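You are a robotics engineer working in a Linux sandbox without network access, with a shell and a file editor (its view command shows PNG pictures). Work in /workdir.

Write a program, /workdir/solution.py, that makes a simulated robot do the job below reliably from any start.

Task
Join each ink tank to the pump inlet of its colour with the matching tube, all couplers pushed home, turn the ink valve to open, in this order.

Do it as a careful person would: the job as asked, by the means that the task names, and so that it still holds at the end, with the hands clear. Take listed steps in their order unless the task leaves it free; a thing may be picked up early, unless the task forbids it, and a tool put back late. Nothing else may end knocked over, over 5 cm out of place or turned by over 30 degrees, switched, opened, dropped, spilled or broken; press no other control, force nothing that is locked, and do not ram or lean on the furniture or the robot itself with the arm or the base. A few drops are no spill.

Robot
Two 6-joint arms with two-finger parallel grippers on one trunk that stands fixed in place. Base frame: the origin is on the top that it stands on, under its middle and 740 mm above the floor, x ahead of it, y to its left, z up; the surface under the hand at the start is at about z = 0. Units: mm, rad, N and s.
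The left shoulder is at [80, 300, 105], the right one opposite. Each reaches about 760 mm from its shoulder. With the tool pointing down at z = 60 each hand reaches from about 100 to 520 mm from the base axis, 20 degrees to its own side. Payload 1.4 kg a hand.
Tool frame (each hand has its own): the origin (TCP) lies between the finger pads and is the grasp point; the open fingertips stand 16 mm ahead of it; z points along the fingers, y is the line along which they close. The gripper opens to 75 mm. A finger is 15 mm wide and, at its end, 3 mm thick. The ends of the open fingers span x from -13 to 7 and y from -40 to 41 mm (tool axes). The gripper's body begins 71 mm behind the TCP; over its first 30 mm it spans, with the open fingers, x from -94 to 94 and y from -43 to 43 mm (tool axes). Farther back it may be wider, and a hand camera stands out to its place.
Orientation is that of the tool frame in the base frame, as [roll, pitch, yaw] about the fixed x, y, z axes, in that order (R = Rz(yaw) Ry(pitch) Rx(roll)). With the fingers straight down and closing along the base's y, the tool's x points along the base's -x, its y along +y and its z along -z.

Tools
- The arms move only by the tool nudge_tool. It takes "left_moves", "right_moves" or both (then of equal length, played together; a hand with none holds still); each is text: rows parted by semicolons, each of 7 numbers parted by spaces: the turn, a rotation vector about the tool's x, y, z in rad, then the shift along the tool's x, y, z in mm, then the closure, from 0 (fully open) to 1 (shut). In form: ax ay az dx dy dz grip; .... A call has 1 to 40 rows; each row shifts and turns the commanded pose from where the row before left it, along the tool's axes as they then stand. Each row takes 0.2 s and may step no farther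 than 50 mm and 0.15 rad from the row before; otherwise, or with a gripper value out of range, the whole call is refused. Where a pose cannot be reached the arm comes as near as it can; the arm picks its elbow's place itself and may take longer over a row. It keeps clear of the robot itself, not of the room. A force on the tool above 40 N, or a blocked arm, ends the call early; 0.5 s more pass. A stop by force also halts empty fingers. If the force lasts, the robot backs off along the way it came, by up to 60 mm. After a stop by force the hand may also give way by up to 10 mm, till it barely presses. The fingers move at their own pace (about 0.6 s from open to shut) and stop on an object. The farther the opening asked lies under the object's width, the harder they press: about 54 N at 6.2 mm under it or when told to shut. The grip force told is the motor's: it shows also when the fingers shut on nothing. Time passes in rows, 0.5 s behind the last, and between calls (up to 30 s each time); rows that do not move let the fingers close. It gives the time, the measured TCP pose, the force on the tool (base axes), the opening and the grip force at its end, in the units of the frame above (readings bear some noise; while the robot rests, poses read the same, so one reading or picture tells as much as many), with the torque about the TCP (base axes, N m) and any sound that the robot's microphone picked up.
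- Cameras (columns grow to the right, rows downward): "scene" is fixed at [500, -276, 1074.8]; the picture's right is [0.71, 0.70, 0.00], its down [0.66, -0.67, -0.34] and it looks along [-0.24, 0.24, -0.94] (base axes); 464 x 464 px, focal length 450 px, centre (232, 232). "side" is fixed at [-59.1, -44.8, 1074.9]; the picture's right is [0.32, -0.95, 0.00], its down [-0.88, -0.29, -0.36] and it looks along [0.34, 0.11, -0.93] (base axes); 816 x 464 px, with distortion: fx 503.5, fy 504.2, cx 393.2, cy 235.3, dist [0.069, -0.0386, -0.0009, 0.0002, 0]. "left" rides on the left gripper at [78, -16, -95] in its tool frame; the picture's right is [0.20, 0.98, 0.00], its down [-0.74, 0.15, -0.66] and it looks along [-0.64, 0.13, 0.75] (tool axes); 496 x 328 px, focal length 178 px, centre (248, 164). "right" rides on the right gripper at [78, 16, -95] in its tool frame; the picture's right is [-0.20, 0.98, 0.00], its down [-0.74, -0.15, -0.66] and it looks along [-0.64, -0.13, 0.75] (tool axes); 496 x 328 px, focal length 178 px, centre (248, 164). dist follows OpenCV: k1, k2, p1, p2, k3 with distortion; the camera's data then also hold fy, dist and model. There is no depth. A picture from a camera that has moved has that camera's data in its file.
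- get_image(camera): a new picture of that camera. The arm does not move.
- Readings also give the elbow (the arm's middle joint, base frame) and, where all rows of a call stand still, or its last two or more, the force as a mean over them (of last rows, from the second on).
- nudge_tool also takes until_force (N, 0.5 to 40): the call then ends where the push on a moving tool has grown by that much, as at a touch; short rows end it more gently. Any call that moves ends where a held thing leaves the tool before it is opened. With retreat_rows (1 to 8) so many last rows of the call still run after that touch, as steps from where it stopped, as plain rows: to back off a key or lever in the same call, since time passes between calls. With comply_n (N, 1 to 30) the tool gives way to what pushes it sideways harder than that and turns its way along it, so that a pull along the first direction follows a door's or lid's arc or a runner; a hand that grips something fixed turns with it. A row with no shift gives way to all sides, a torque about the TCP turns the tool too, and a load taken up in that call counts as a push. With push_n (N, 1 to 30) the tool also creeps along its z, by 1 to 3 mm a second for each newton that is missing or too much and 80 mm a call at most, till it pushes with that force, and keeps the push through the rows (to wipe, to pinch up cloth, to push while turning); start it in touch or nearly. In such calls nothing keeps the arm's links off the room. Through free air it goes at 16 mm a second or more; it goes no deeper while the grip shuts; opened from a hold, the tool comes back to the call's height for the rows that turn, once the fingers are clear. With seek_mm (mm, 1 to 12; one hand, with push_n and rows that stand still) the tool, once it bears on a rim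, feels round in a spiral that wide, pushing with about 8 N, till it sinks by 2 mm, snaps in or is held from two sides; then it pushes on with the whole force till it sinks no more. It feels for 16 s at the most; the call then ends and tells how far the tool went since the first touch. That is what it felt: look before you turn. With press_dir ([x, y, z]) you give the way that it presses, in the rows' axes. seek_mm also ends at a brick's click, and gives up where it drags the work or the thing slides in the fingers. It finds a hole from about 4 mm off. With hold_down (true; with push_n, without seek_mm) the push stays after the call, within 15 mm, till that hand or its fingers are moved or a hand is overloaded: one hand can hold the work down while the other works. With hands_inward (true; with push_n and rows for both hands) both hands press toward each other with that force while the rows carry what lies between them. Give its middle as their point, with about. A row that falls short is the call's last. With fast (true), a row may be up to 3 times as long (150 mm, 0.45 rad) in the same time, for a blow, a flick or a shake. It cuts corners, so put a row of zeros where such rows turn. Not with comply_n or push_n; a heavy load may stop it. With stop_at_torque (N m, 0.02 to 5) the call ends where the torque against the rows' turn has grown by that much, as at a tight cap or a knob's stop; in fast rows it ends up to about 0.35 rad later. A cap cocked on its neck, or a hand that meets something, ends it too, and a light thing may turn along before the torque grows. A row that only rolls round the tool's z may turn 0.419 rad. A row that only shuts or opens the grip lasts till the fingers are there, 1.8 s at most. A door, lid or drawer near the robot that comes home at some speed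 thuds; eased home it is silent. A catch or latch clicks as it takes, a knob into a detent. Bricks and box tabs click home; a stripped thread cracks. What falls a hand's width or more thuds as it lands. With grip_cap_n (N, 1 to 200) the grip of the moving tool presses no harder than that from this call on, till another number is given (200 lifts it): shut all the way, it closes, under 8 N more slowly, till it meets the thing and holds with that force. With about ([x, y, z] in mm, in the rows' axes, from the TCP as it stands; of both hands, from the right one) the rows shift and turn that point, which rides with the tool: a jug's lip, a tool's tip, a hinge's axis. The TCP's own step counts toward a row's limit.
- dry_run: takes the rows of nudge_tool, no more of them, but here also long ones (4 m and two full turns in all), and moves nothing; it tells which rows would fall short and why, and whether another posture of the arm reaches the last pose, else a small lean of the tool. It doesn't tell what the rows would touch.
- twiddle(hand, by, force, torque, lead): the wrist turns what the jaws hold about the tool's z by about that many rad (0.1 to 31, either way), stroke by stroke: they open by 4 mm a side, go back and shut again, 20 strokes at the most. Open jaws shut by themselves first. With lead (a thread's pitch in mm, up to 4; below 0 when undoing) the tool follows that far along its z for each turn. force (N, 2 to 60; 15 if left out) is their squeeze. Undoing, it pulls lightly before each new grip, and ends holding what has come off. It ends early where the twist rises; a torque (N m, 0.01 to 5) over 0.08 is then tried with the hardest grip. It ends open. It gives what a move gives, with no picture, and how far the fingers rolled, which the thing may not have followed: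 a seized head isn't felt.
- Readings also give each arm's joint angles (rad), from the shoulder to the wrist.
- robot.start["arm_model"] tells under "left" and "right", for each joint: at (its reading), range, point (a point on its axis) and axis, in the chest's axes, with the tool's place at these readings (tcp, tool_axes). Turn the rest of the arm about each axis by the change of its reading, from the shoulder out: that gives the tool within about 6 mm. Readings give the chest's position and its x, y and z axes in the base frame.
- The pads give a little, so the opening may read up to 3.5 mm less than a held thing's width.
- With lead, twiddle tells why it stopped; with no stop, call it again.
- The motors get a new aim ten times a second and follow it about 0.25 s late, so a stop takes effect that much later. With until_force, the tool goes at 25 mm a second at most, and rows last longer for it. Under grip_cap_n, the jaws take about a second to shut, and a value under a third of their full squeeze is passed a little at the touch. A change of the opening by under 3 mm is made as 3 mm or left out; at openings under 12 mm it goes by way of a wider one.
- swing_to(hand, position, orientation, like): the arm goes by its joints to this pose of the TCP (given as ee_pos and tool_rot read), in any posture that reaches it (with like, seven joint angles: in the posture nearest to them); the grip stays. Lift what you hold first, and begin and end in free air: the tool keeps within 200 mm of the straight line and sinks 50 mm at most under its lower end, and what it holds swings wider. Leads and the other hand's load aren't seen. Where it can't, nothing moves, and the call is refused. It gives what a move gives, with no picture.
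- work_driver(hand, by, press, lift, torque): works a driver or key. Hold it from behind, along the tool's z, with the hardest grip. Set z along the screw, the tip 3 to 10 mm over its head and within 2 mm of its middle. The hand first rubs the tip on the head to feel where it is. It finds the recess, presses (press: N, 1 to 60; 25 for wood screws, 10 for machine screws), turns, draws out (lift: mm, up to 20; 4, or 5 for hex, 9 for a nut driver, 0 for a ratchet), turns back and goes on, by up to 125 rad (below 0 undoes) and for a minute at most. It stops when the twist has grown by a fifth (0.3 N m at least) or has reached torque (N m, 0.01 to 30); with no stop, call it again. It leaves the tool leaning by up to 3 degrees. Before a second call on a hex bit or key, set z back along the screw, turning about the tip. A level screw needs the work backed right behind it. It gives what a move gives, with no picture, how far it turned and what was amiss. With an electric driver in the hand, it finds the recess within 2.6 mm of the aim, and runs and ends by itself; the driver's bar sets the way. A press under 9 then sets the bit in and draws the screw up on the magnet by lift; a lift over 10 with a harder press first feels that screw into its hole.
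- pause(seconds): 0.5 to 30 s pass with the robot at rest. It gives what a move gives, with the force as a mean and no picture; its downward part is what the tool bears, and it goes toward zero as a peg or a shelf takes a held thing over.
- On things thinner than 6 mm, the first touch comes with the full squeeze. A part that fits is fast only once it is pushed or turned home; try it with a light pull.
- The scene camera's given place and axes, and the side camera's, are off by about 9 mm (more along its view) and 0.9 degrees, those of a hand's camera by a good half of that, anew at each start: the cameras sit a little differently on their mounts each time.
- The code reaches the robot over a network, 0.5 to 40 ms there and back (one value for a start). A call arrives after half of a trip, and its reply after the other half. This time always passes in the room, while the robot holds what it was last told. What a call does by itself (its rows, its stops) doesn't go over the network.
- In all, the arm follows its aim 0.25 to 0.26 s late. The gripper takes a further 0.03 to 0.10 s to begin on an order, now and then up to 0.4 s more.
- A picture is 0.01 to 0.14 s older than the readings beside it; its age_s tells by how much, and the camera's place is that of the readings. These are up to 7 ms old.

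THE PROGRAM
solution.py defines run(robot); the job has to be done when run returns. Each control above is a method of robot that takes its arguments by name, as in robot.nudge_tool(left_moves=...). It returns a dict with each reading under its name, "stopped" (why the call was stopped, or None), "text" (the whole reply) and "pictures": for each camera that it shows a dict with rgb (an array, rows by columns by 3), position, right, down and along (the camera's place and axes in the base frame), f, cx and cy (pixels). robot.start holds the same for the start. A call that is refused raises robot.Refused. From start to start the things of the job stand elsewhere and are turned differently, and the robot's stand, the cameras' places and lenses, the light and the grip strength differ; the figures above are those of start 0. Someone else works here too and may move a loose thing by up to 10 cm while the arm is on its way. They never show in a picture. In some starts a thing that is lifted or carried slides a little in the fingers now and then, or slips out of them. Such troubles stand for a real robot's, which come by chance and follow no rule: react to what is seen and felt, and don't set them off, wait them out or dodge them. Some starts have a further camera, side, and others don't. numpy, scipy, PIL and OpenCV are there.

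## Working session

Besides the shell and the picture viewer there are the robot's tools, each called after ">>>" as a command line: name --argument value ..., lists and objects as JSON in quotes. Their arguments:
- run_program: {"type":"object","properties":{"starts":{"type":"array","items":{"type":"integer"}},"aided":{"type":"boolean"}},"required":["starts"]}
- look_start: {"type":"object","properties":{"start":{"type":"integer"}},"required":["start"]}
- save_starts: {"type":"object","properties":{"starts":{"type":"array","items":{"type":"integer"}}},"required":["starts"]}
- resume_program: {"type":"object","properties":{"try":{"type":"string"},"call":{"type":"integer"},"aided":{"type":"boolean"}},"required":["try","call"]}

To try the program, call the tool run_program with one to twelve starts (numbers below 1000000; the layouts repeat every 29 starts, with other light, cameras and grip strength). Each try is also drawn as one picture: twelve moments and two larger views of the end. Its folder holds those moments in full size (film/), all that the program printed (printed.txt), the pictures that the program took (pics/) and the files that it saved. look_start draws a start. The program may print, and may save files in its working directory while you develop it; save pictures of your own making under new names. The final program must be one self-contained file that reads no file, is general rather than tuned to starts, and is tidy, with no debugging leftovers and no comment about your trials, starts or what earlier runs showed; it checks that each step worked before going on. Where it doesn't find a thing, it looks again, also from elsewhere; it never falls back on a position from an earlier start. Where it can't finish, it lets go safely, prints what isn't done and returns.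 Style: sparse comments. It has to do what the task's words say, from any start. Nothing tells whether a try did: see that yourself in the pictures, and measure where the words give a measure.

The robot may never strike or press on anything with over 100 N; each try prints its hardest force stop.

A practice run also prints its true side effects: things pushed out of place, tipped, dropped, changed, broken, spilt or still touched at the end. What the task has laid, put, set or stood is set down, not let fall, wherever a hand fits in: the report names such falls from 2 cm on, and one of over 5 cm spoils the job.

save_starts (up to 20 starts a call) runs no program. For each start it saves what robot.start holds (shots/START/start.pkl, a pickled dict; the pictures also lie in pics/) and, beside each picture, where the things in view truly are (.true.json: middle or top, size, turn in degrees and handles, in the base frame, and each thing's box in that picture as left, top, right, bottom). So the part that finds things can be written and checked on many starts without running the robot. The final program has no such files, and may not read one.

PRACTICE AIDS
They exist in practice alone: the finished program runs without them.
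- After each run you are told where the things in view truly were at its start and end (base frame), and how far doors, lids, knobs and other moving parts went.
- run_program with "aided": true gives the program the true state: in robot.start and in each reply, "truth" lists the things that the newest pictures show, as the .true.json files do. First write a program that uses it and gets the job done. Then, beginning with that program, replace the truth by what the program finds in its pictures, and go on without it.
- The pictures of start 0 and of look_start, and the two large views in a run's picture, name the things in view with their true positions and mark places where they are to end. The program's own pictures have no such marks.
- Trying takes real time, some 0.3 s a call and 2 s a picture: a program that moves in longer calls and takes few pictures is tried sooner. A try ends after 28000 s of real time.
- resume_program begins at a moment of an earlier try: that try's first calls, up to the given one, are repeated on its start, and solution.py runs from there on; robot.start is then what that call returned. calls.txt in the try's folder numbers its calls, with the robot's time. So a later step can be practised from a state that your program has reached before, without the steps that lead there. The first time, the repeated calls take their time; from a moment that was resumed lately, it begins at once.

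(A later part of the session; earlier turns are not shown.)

```bash
cd /workdir; for s in 0 1 12; do echo == $s; grep "STEP\|TROUBLE\|STOP\|pinched\|dragged\|LOST\|END" runs/028_start$s/out.txt | sed 's/ pit [-0-9.]* q [0-9.]*//g' | cut -c1-150; done; python3 tr.py 028_start0
```

```text
== 0
[47] STEP plug right yellow [-107.  -233.     7.5] yaw -23 to -300.0 [0.7 0. ] yellow [ -81.8 -174.4    7.5] yaw 42 t 53.2
[77] STEP plug right yellow [ -77.5 -177.1    7.6] yaw 34 to -20.0 [0.6 0. ] yellow [ -77.5 -177.1    7.6] yaw 34 t 90.9
[121] STEP drag left magenta [-236.7  313.9    3. ] yaw 82 to False [0.1 0. ] magenta [-260.   513.9    3. ] yaw 33 t 144.6
[127]   pinched 4.0 3.3
[128]   dragged 4.0 2.5
[152] STEP drag right black [-274.6   -3.6    3. ] yaw -74 to False [0.7 3.1] black [-380.   -43.6    3. ] yaw -57 t 191.5
[159]   pinched 4.4 1.2
[160]    STOP stopped in row 11 (right hand): the force on the tool passed its limit at 40 N (the readings are from after the stop); the commanded pos
[162] TROUBLE the right arm was stopped: stopped in row 11 (right hand): the force on the tool passed its limit at 40 N (the readings are from after t
[185] STEP plug right green [ -44.2 -330.6    7.5] yaw 10 to -100.0 [0.7 0. ] green [ -75.  -300.     7.5] yaw -41 t 226.4
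[216] STEP plug right green [-123.5 -283.9    7.6] yaw -64 to -240.0 [0.7 0. ] green [-123.5 -283.9    7.6] yaw -64 t 279.7
[262] STEP plug right white [-54.3  39.5   7.5] yaw -1 to -180.0 [0.7 0. ] white [-75.   20.    7.5] yaw 41 t 327.2
[293] STEP plug right white [-87.   58.4   7.5] yaw 59 to -60.0 [0.6 0. ] white [-87.   58.4   7.5] yaw 59 t 382.9
[344] STEP plug left cyan [-168.8  117.6    7.5] yaw 37 to 300.0 [0.7 0. ] cyan [-144.   100.     7.5] yaw -61 t 444.7
[377] STEP plug left cyan [-173.9  110.3    7.5] yaw -81 to 60.0 [0.6 0. ] cyan [-173.9  110.3    7.5] yaw -81 t 485.5
[422] STEP plug left magenta [-196.2  358.9    8. ] yaw -57 to 20.0 [0.6 0. ] magenta [-136.6  220.     7.5] yaw 59 t 530.3
[453] STEP shift left magenta [-155.9  203.2    7.8] yaw 75 to False [0.5 0. ] magenta [-145.   260.     7.5] yaw 72 t 583.9
[473] STEP shift left magenta [-140.7  249.7    7.5] yaw 84 to False [0.5 0. ] magenta [-145.   200.     7.5] yaw 62 t 609.1
[515] STEP drag left magenta [-179.3   99.1    3. ] yaw 73 to False [0.1 3.1] magenta [-200.    39.1    3. ] yaw 73 t 653.6
[521]   pinched 4.4 0.0
[523] TROUBLE the left hand does not hold the tube
[546] STEP shift left magenta [-145.5  200.4    7.9] yaw 73 to False [0.5 0. ] magenta [-145.   260.     7.5] yaw 72 t 697.1
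[580] STEP drag left magenta [-166.2  130.9    3. ] yaw 66 to False [0.1 3.1] magenta [-200.    30.9    3. ] yaw 61 t 745.0
[587]   pinched 4.0 1.9
[588]   dragged 4.0 0.8
[613] STEP shift left magenta [-148.   140.3    8.4] yaw 68 to False [0.1 0. ] magenta [-85.  200.    7.5] yaw 43 t 792.8
[647] STEP drag left magenta [-134.1  145.6    3. ] yaw 49 to False [0.1 0. ] magenta [-220.    45.6    3. ] yaw 51 t 842.3
[653]   pinched 4.2 0.0
[655] TROUBLE the left hand does not hold the tube
[678] STEP drag left magenta [-134.  146.    3.] yaw 49 to False [0.1 0. ] magenta [-220.   46.    3.] yaw 51 t 883.5
[684]   pinched 4.2 0.2
[686] TROUBLE the left hand does not hold the tube
[709] STEP plug left magenta [-84.1 200.3   7.7] yaw 48 to 180.0 [0.7 0. ] magenta [-84.1 200.3   7.7] yaw 48 t 925.3
[772] STEP drag right black [-287.1  -69.2    3. ] yaw 172 to False [0.1 3.1] black [-300.  -109.2    3. ] yaw -159 t 1018.0
[778]   pinched 4.8 0.7
[780] TROUBLE the right hand does not hold the tube
[803] STEP drag right black [-363.4  -48.1    3. ] yaw 141 to False [0.7 0. ] black [-380.   -88.1    3. ] yaw 156 t 1040.1
[810]   pinched 5.5 3.1
[811]    STOP stopped in row 6 (right hand): the force on the tool passed its limit at 40 N (the readings are from after the stop); the commanded pose
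[813] TROUBLE the right arm was stopped: stopped in row 6 (right hand): the force on the tool passed its limit at 40 N (the readings are from after th
[836] STEP drag right black [-364.3  -51.5    3. ] yaw 141 to False [0.7 0. ] black [-380.   -91.5    3. ] yaw 156 t 1088.4
[843]   pinched 3.7 4.1
[844]    STOP stopped in row 6 (right hand): the force on the tool passed its limit at 40 N (the readings are from after the stop); the commanded pose
[846] TROUBLE the right arm was stopped: stopped in row 6 (right hand): the force on the tool passed its limit at 40 N (the readings are from after th
[868] STEP plug left black [-218.2  -57.8    7. ] yaw -13 to 240.0 [0.7 0. ] black [-195.    40.     7.5] yaw -84 t 1147.1
[899] STEP plug left black [-199.    47.2    7.6] yaw -93 to 100.0 [0.7 0. ] black [-199.    47.2    7.6] yaw -93 t 1184.7
[970] END 1644 cpu 112 MB 246
== 1
[47] STEP drag right black [-132.4  -22.     3. ] yaw 147 to False [0.1 0. ] black [-180.   -2.    3.] yaw 154 t 53.2
[53]   pinched 5.1 1.3
[54]   dragged 5.0 0.0
[78] STEP plug left cyan [-167.7  121.4    7.5] yaw -9 to 300.0 [0.7 0. ] cyan [-176.5  100.     7.5] yaw -75 t 98.1
[109] STEP plug left cyan [-176.7   66.7    7.6] yaw -69 to 60.0 [0.6 0. ] cyan [-176.7   66.7    7.6] yaw -69 t 137.3
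[154] STEP drag left black [-202.   73.    3.] yaw 54 to False [0.5 3.1] black [-380.  153.    3.] yaw 63 t 182.8
[160]   pinched 4.6 0.7
[162] TROUBLE the left hand does not hold the tube
[184] STEP plug right yellow [-111.2 -152.1    7.8] yaw 31 to -20.0 [0.6 0. ] yellow [ -78.  -206.5    7.5] yaw -41 t 241.9
[214] STEP shift right yellow [ -67.5 -205.8    7.5] yaw -40 to False [0.5 0. ] yellow [ -85.  -140.     7.5] yaw -44 t 279.0
[234] STEP shift right yellow [ -80.3 -141.3    7.5] yaw -32 to False [0.5 0. ] yellow [ -85.  -220.     7.5] yaw -44 t 303.7
[277] STEP drag right yellow [-109.8 -184.7    3. ] yaw -53 to False [0.1 0. ] yellow [-140.  -144.7    3. ] yaw -52 t 344.4
[283]   pinched 3.9 0.1
[285] TROUBLE the right hand does not hold the tube
[308] STEP shift right yellow [ -83.6 -217.4    7.8] yaw -52 to False [0.5 0. ] yellow [ -85.  -280.     7.5] yaw -57 t 389.3
[342] STEP drag right yellow [-156.5 -125.5    3. ] yaw -91 to False [0.1 3.1] yellow [-160.   -85.5    3. ] yaw -96 t 438.5
[348]   pinched 3.8 2.0
[349]   dragged 3.8 1.7
[374] STEP shift right yellow [ -85.1 -229.6    7.5] yaw -65 to False [0.5 0. ] yellow [-145.  -200.     7.5] yaw -62 t 485.4
[409] STEP plug right yellow [-140.9 -211.3    7.8] yaw -66 to -300.0 [0.7 0. ] yellow [-140.9 -211.3    7.8] yaw -66 t 536.4
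[455] STEP drag right green [-142.3 -167.5    3. ] yaw 156 to False [0.1 3.1] green [-220.  -127.5    3. ] yaw 152 t 601.0
[461]   pinched 5.0 0.3
[463] TROUBLE the right hand does not hold the tube
[485] STEP drag left magenta [-234.9  167.     3. ] yaw 19 to False [0.1 0. ] magenta [-300.  147.    3.] yaw 20 t 654.2
[491]   pinched 3.8 1.3
[492]   dragged 3.8 1.1
[516] STEP plug right green [-154.  -307.1    8.1] yaw -51 to -240.0 [0.7 0. ] green [ -75.  -120.     7.5] yaw 39 t 692.6
[570] STEP drag right green [-104.3 -189.8    3. ] yaw 5 to False [0.1 0. ] green [-200.  -169.8    3. ] yaw -5 t 748.5
[576]   pinched 3.8 2.3
[577]   dragged 3.8 2.8
[588] STEP plug right green [-159.3 -126.8    7.6] yaw 56 to -100.0 [0.7 0. ] green [-159.3 -126.8    7.6] yaw 56 t 786.7
[634] STEP drag right black [-207.9   58.5    3. ] yaw 88 to False [0.1 0. ] black [-360.   -61.5    3. ] yaw 133 t 830.8
[641]   pinched 4.0 2.4
[642]   dragged 4.0 2.3
[667] STEP plug right magenta [-227.8  171.5    7.5] yaw 17 to 20.0 [0.6 0. ] magenta [-195.   220.     7.5] yaw 84 t 884.1
[707] STEP plug right magenta [-207.4  213.     7.9] yaw 99 to 180.0 [0.7 0. ] magenta [-207.4  213.     7.9] yaw 99 t 940.5
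[773] STEP plug left black [-217.9   24.5    7.2] yaw 11 to 240.0 [0.7 0. ] black [-195.    40.     7.5] yaw -84 t 1034.1
[804] STEP plug left black [-189.     1.8    7.3] yaw -91 to 100.0 [0.7 0. ] black [-189.     1.8    7.3] yaw -91 t 1071.0
[849] STEP shift right white [-233.6  -52.1    8.5] yaw -70 to False [-0.2  0. ] white [-125.   -29.6    7.5] yaw -23 t 1128.7
[891] STEP plug right white [-117.8  -26.8    7.3] yaw -29 to -180.0 [0.7 0. ] white [-109.    20.     7.5] yaw 51 t 1167.4
[944] STEP drag right white [-130.4   18.9    9.4] yaw 87 to False [0.1 0. ] white [-180.  -121.1    3. ] yaw 74 t 1233.5
[951]   pinched 3.9 1.4
[952]   dragged 3.9 1.0
[963] STEP plug right white [-152.6  -15.7    7.9] yaw 75 to -60.0 [0.6 0. ] white [-152.6  -15.7    7.9] yaw 75 t 1273.1
[1031] END 1847 cpu 137 MB 246
== 12
[48] STEP drag left black [-234.   -89.6    3. ] yaw -133 to False [0.7 0. ] black [-360.    10.4    3. ] yaw -159 t 41.9
[55]   pinched 4.6 0.3
[57] TROUBLE the left hand does not hold the tube
[80] STEP plug left cyan [-65.6 173.    7.5] yaw 18 to 60.0 [0.6 0. ] cyan [-85.7 233.4   7.5] yaw 44 t 88.0
[112] STEP plug left cyan [-92.8 224.6   7.5] yaw 48 to 300.0 [0.7 0. ] cyan [-92.8 224.6   7.5] yaw 48 t 142.1
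[156] STEP plug left black [-86.8 -54.9   7.5] yaw 18 to 240.0 [0.7 0. ] black [-75.   40.    7.5] yaw -41 t 185.8
[188] STEP shift right black [-150.9   -0.9    7.6] yaw -74 to False [0.5 3.1] black [-185.   140.     7.5] yaw -82 t 204.3
[210] STEP plug left black [-184.7  136.7    7.5] yaw -83 to 100.0 [0.7 0. ] black [-184.7  136.7    7.5] yaw -83 t 277.6
[254] STEP plug right yellow [-138.2 -198.5    7.6] yaw 6 to -300.0 [0.7 0. ] yellow [-146.  -134.9    7.5] yaw 63 t 334.8
[273]    STOP stopped in row 3 (right hand): the arm was blocked; the commanded pose is now the measured one False [ -35.1 -299.5   51.3]
[298] STEP plug right yellow [-138.5 -141.     7.7] yaw 64 to -20.0 [0.6 0. ] yellow [-138.5 -141.     7.7] yaw 64 t 387.6
[343] STEP plug right white [-130.9   25.3    7.6] yaw -3 to -180.0 [0.7 0. ] white [-128.4   20.     7.5] yaw 57 t 432.1
[374] STEP plug right white [-148.    -1.4    7.6] yaw 70 to -60.0 [0.6 0. ] white [-148.    -1.4    7.6] yaw 70 t 484.9
[419] STEP plug right green [ -55.4 -328.     7.7] yaw 15 to -100.0 [0.7 0. ] green [ -75.  -300.     7.5] yaw -41 t 528.0
[450] STEP shift right green [-122.3 -280.6    7.8] yaw -63 to False [0.5 0. ] green [ -85.  -340.     7.5] yaw -49 t 578.9
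[470] STEP plug right green [ -85.3 -331.2    7.6] yaw -67 to -240.0 [0.7 0. ] green [ -85.3 -331.2    7.6] yaw -67 t 603.0
[514] STEP shift left magenta [-185.2  317.2    7.6] yaw -2 to False [-0.2  0. ] magenta [-205.   108.7    7.5] yaw -39 t 658.9
[535] STEP plug left magenta [-153.9  321.7    7.5] yaw 28 to 180.0 [0.7 0. ] magenta [-195.    60.     7.5] yaw -82 t 685.3
[573] STEP plug left magenta [-193.1   80.9    7.5] yaw -85 to 20.0 [0.6 0. ] magenta [-193.1   80.9    7.5] yaw -85 t 729.1
[655] END 1128 cpu 69 MB 239
```

View /workdir/v/a.png

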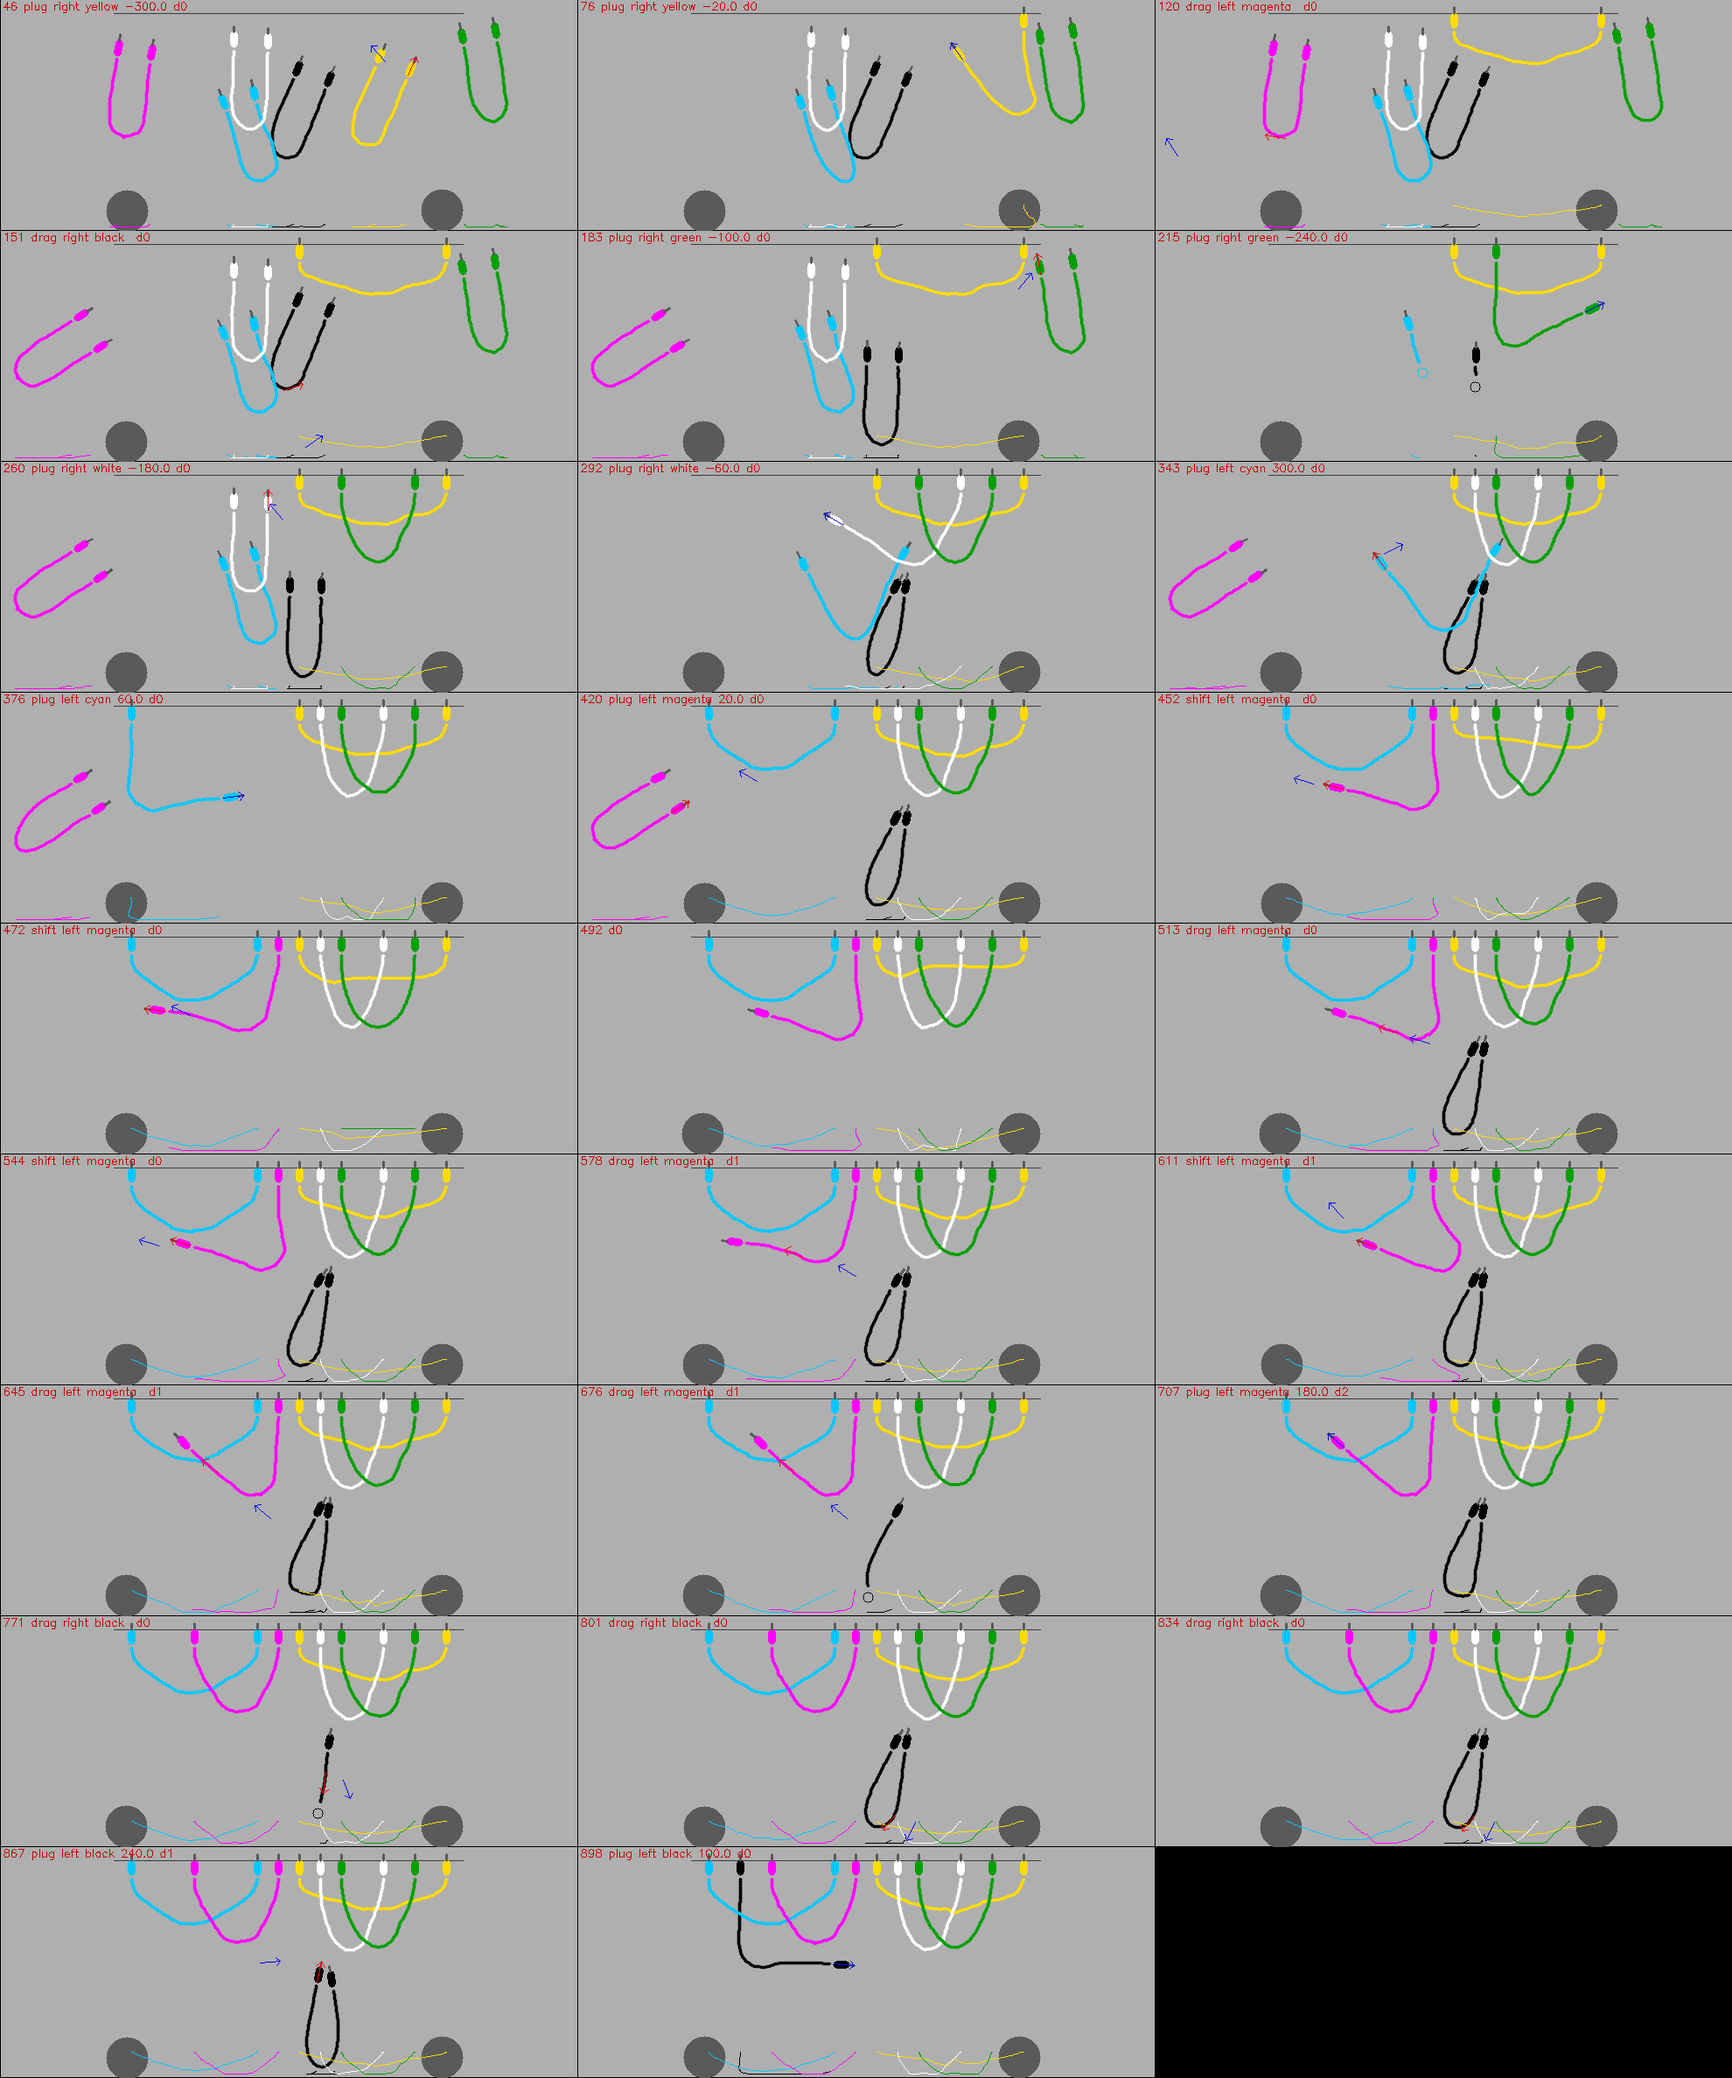

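```bash
cd /workdir; cp -r src src_v4; wc -l src/*.py; cat src/a_geom.py
```

```text
  254 src/a_geom.py
  280 src/b_view.py
  479 src/c_coupler.py
  277 src/d_arm.py
  641 src/e_job.py
 1931 total
"""Joins six ink tanks to the pump inlets with their tubes, then opens the ink valve.

Poses are 4x4 matrices in mm. Work is planned in the panel frame: its origin is on
the table under the middle of the pump's face, x goes into the face, y left, z up.
"""
import itertools
from collections import namedtuple
from contextlib import suppress
from functools import cache

import cv2
import numpy as np
from scipy.optimize import least_squares, linear_sum_assignment
from scipy.spatial.distance import cdist
from scipy.spatial.transform import Rotation

COLOURS = ("black", "cyan", "magenta", "yellow", "white", "green")
SIDES = {"left": 1, "right": -1}
X, Y, Z = np.eye(3)

SOCKET_Y = np.array([300, 240, 180, 100, 60, 20, -20, -60, -100, -180, -240, -300.0])
INLETS, OUTLETS = (3, 4, 5, 6, 7, 8), (0, 1, 2, 9, 10, 11)
SOCKET_Z, RING_R, FOOT = 44.8, 13.5, 1.2
PUMP_HALF, PUMP_TOP = 128.5, 83.2
RACK_IN, RACK_OUT, RACK_TOP = 146.0, 332.8, 67.2

# A coupler, along its axis from the middle of its body.
BODY_R, BODY_HALF, NOSE_END, TAIL_END, TAIL_R = 7.5, 14.0, 25.0, -22.0, 4.0
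HOME_DEPTH, TUBE_LENGTH, TUBE_R = 11.0, 330.0, 3.0

# The valve's lever, and its bearing from the hub when open.
HUB, LEVER_REACH, LEVER_OPEN = np.array([54.0, 0, 104.5]), 37.0, -np.pi
FURNITURE = [((0, -RACK_OUT, 0), (200, RACK_OUT, PUMP_TOP)), ((-900, -900, -99), (900, 900, -6)),
             ((7.5, RACK_IN, 0), (200, RACK_OUT, 185)), ((7.5, -RACK_OUT, 0), (200, -RACK_IN, 185))]

# The hand, in the tool frame.
FULL_OPENING, GRASP_OPENING = 75.0, 26.0
FINGERTIP = np.array([2.5, 1.65, 16.0])
FINGER_FRONT = 6.0
FINGER = np.array([[3, 0, 17], [3, 3.5, 17], [-4, 0, 16], [6, 7, -4], [4, 26, -42],
                   [2, 29, -68], [2, 0, -68], [-50, 0, -62.0]])
GRIPPER_BODY = np.array(list(itertools.product((-94, 2), (-46, 46), (-66, -101))), float)
# A finger's sections: z, the x of its front edge, its thickness.
FINGER_SECTIONS = np.array([(-58, -94, 27), (-46, -66, 26), (-35, -44, 22), (-24, -33, 17), (-8, -22, 9), (16, -4, 3)]).T
# Balls (x, y, z, radius) round the left hand that have to stay off its own arm, and the radius of the robot's mast.
HAND_BALLS = np.array([(88, -20, -116, 61), (25, -15, -149, 95), (-37, -7, -77, 115), (-1, -39, 0, 56)], float)
MAST_R = 30.0

# The arms: friction (rad) and stiffness (N mm/rad) of the joints, and how far their model may be off.
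DEAD_BAND = np.array([3.0, 6.0, 7.0, 6.5, 4.5, 4.5]) / 1000
STIFFNESS = np.array([80, 80, 80, 10, 10, 10]) * 1000.0
BENDING, LEAST_ELBOW = 0.2, 0.6
MODEL_SPREAD = np.array([1.2, 1.2, 1.2, 0.007, 0.007, 0.007])
# Joint offsets; the panel's x, y and yaw; shift and turn of the hand.
MODEL_PRIOR = np.array([0.02, 0.02, 0.02, 0.04, 0.04, 0.06, 60, 300, 0.1, 1, 1, 1, 0.008, 0.008, 0.008])

PANEL_GUESS_X = 435.0
TRAVEL_X, TRAVEL_Z, CARRY_X, CARRY_Z, DRAG_Z = -110.0, 105.0, -80.0, 70.0, 17.0
# Places to look from, for the left arm: x, y, z, yaw, lean.
FIRST_LOOKS = ((-145, 330, 140, 0, 0), (-145, 200, 170, -0.35, 0.7), (-145, 180, 140, 0, 0),
               (-145, 140, 110, 0.2, 0.73), (-145, 30, 140, 0, 0), (-145, 60, 170, 0, 0.5))
TABLE_LOOKS = ((-185, 430, 140), (-85, 310, 140), (-195, 210, 140), (-85, 90, 140), (-240, 40, 140))
SURVEY_SHIFTS = ((0, 0), (30, -45), (-25, 45), (-40, -30))


class Trouble(Exception):
    pass


class Stopped(Trouble):
    pass


def rot(vector):
    return Rotation.from_rotvec(vector).as_matrix()


def rotvec(matrix):
    return Rotation.from_matrix(matrix).as_rotvec()


def unit(v):
    return v / (np.linalg.norm(v, axis=-1, keepdims=True) + 1e-12)


def pose(rotation=np.eye(3), position=(0, 0, 0)):
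    t = np.eye(4)
    t[:3, :3], t[:3, 3] = rotation, position
    return t


def inv(t):
    return pose(t[:3, :3].T, -t[:3, :3].T @ t[:3, 3])


def carry(t, points):
    return np.asarray(points, float) @ t[:3, :3].T + t[:3, 3]


def nudged(t, step):
    return pose(rot(step[3:6]) @ t[:3, :3], t[:3, 3] + step[:3])


def shifted(t, shift):
    return pose(t[:3, :3], t[:3, 3] + shift)


def difference(a, b):
    return np.r_[a[:3, 3] - b[:3, 3], rotvec(a[:3, :3] @ b[:3, :3].T)]


def between(a, b, count):
    change = difference(b, a)
    return [nudged(a, change * (k + 1) / count) for k in range(count)]


def camera_pose(picture):
    axes = np.c_[picture["right"], picture["down"], picture["along"]]
    return pose(Rotation.from_matrix(axes).as_matrix(), picture["position"])


def tool_pose(position, yaw=0.0, lean=0.0):
    """Fingers down, then leant so that they point ahead along the yaw."""
    return pose(rot(Z * yaw) @ rot(-Y * lean) @ np.diag([-1.0, 1, -1]), position)


def yaw_of(tool):
    return np.arctan2(-tool[0, 1], tool[1, 1])


def lean_of(tool):
    return np.arctan2(tool[:3, 2] @ heading(yaw_of(tool)), -tool[2, 2])


def wrapped(angle):
    return (angle + np.pi) % (2 * np.pi) - np.pi


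def flat_gaps(a, b):
    """The distances, as seen from above, between two sets of points."""
    return cdist(np.reshape(a, (-1, 3))[:, :2], np.reshape(b, (-1, 3))[:, :2])


def resampled(line, count):
    marks = np.r_[0, np.cumsum(np.linalg.norm(np.diff(line, axis=0), axis=1))]
    return np.stack([np.interp(np.linspace(0, marks[-1], count), marks, column) for column in line.T], -1)


def heading(yaw, pitch=0.0):
    return np.array([np.cos(yaw) * np.cos(pitch), np.sin(yaw) * np.cos(pitch), np.sin(pitch)])


def bearing_of(v):
    """The yaw of a direction, from -270 to 90 degrees."""
    return np.arctan2(v[0], -v[1]) - np.pi / 2


def socket_at(index):
    return np.array([0, SOCKET_Y[index], SOCKET_Z])


def softened(residual, scale):
    return np.sign(residual) * scale * np.sqrt(np.log1p((residual / scale) ** 2))


def lattice(*ranges):
    return np.stack(np.meshgrid(*ranges, indexing="ij"), -1).astype(float)


def hand_points():
    """The outside of the hand in the tool frame, with all that the fingers sweep as they close on a coupler."""
    levels, fronts, thicknesses = FINGER_SECTIONS
    points = []
    for z in (16, 12, 7, 1, -6, -13, -20, -27, -34, -40, -46, -52, -58):
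        front, thick = np.interp(z, levels, fronts), np.interp(z, levels, thicknesses)
        for x in np.linspace(front, 4, int((4 - front) / 8) + 2):
            outer = GRASP_OPENING / 2 + thick * np.interp(x, (front, front / 2), (0.5, 1))
            points += [(x, side * y, z) for side in (1, -1) for y in (outer, *np.arange(8, min(outer, 16), 6))]
    body = lattice(np.linspace(-92, 4, 9), np.linspace(-46, 46, 9), (-71,))
    camera = lattice((70, 82, 94), np.linspace(-38, 38, 7), (-76, -101))
    wrist = lattice((-80, -45, 0, 45), (-46, 0, 46), (-110, -145, -190))
    return np.vstack([points] + [part.reshape(-1, 3) for part in (body, camera, wrist)])


HAND = hand_points()


class Panel:
    """What is known about the sockets."""

    def __init__(self):
        self.colours, self.plugged = ["any"] * len(SOCKET_Y), set()

    def sockets(self, colour):
        return [i for i, c in enumerate(self.colours) if c == colour]

    def free(self, colour):
        return [i for i in self.sockets(colour) if i not in self.plugged]

    def clearance(self, tool):
        """Least distance from the hand to the table, the pump, the tanks and the plugged couplers."""
        boxes = FURNITURE + [(socket_at(i) - (38, 8, 8), socket_at(i) + 8) for i in self.plugged]
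        low, high = np.array(boxes).transpose(1, 0, 2)
        points = carry(tool, HAND)[:, None]
        return np.maximum(low - points, points - high).max(-1).min()

    def hidden(self, points, eye):
        """Which points of the face the plugged couplers hide from the eye."""
        if not self.plugged:
            return np.zeros(len(points), bool)
        depths = np.arange(-1.0, -40, -6)[:, None, None]
        passing = points + (eye - points) * depths / eye[0]
        sockets = np.array([socket_at(i) for i in self.plugged])
        return (np.linalg.norm((passing[:, :, None] - sockets)[..., 1:], axis=-1) < BODY_R + 2).any((0, 2))


class Chain:
    """Kinematics of one arm in the base frame."""

    def __init__(self, model, chest):
        self.used = [i for i, axis in enumerate(model["axis"]) if any(axis)]
        self.zero = np.array(model["at"])[self.used]
        self.low, self.high = np.array(model["range"])[self.used].T
        self.axes = unit(np.array(model["axis"], float)[self.used]) @ chest[:3, :3].T
        self.points = carry(chest, np.array(model["point"])[self.used])
        axes = Rotation.from_matrix(np.array(model["tool_axes"]).T).as_matrix()
        self.tool = chest @ pose(axes, model["tcp"])

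    def links(self, q):
        t, axes, points = np.eye(4), [], []
        for turn, axis, point in zip(rot(self.axes * (q - self.zero)[:, None]), self.axes, self.points):
            axes.append(t[:3, :3] @ axis)
            points.append(t[:3, :3] @ point + t[:3, 3])
            t = t @ pose(turn, point - turn @ point)
        return t @ self.tool, np.array(axes), np.array(points)

    def forward(self, q):
        return self.links(q)[0]

    def jacobian(self, q):
        t, axes, points = self.links(q)
        return np.r_[np.cross(axes, t[:3, 3] - points).T, axes.T]

    def inverse(self, target, q, margin=-0.1):
        """Joint angles near q that reach the target inside the limits, or None."""
        for _ in range(30):
            error = difference(target, self.forward(q))
            if np.abs(error * [1, 1, 1, 200, 200, 200]).max() < 0.01:
                return q if np.all((q > self.low + margin) & (q < self.high - margin)) else None
            step = np.linalg.lstsq(self.jacobian(q), error, rcond=None)[0]
            q = q + step * min(1, 0.4 / np.abs(step).max())
        return None
```

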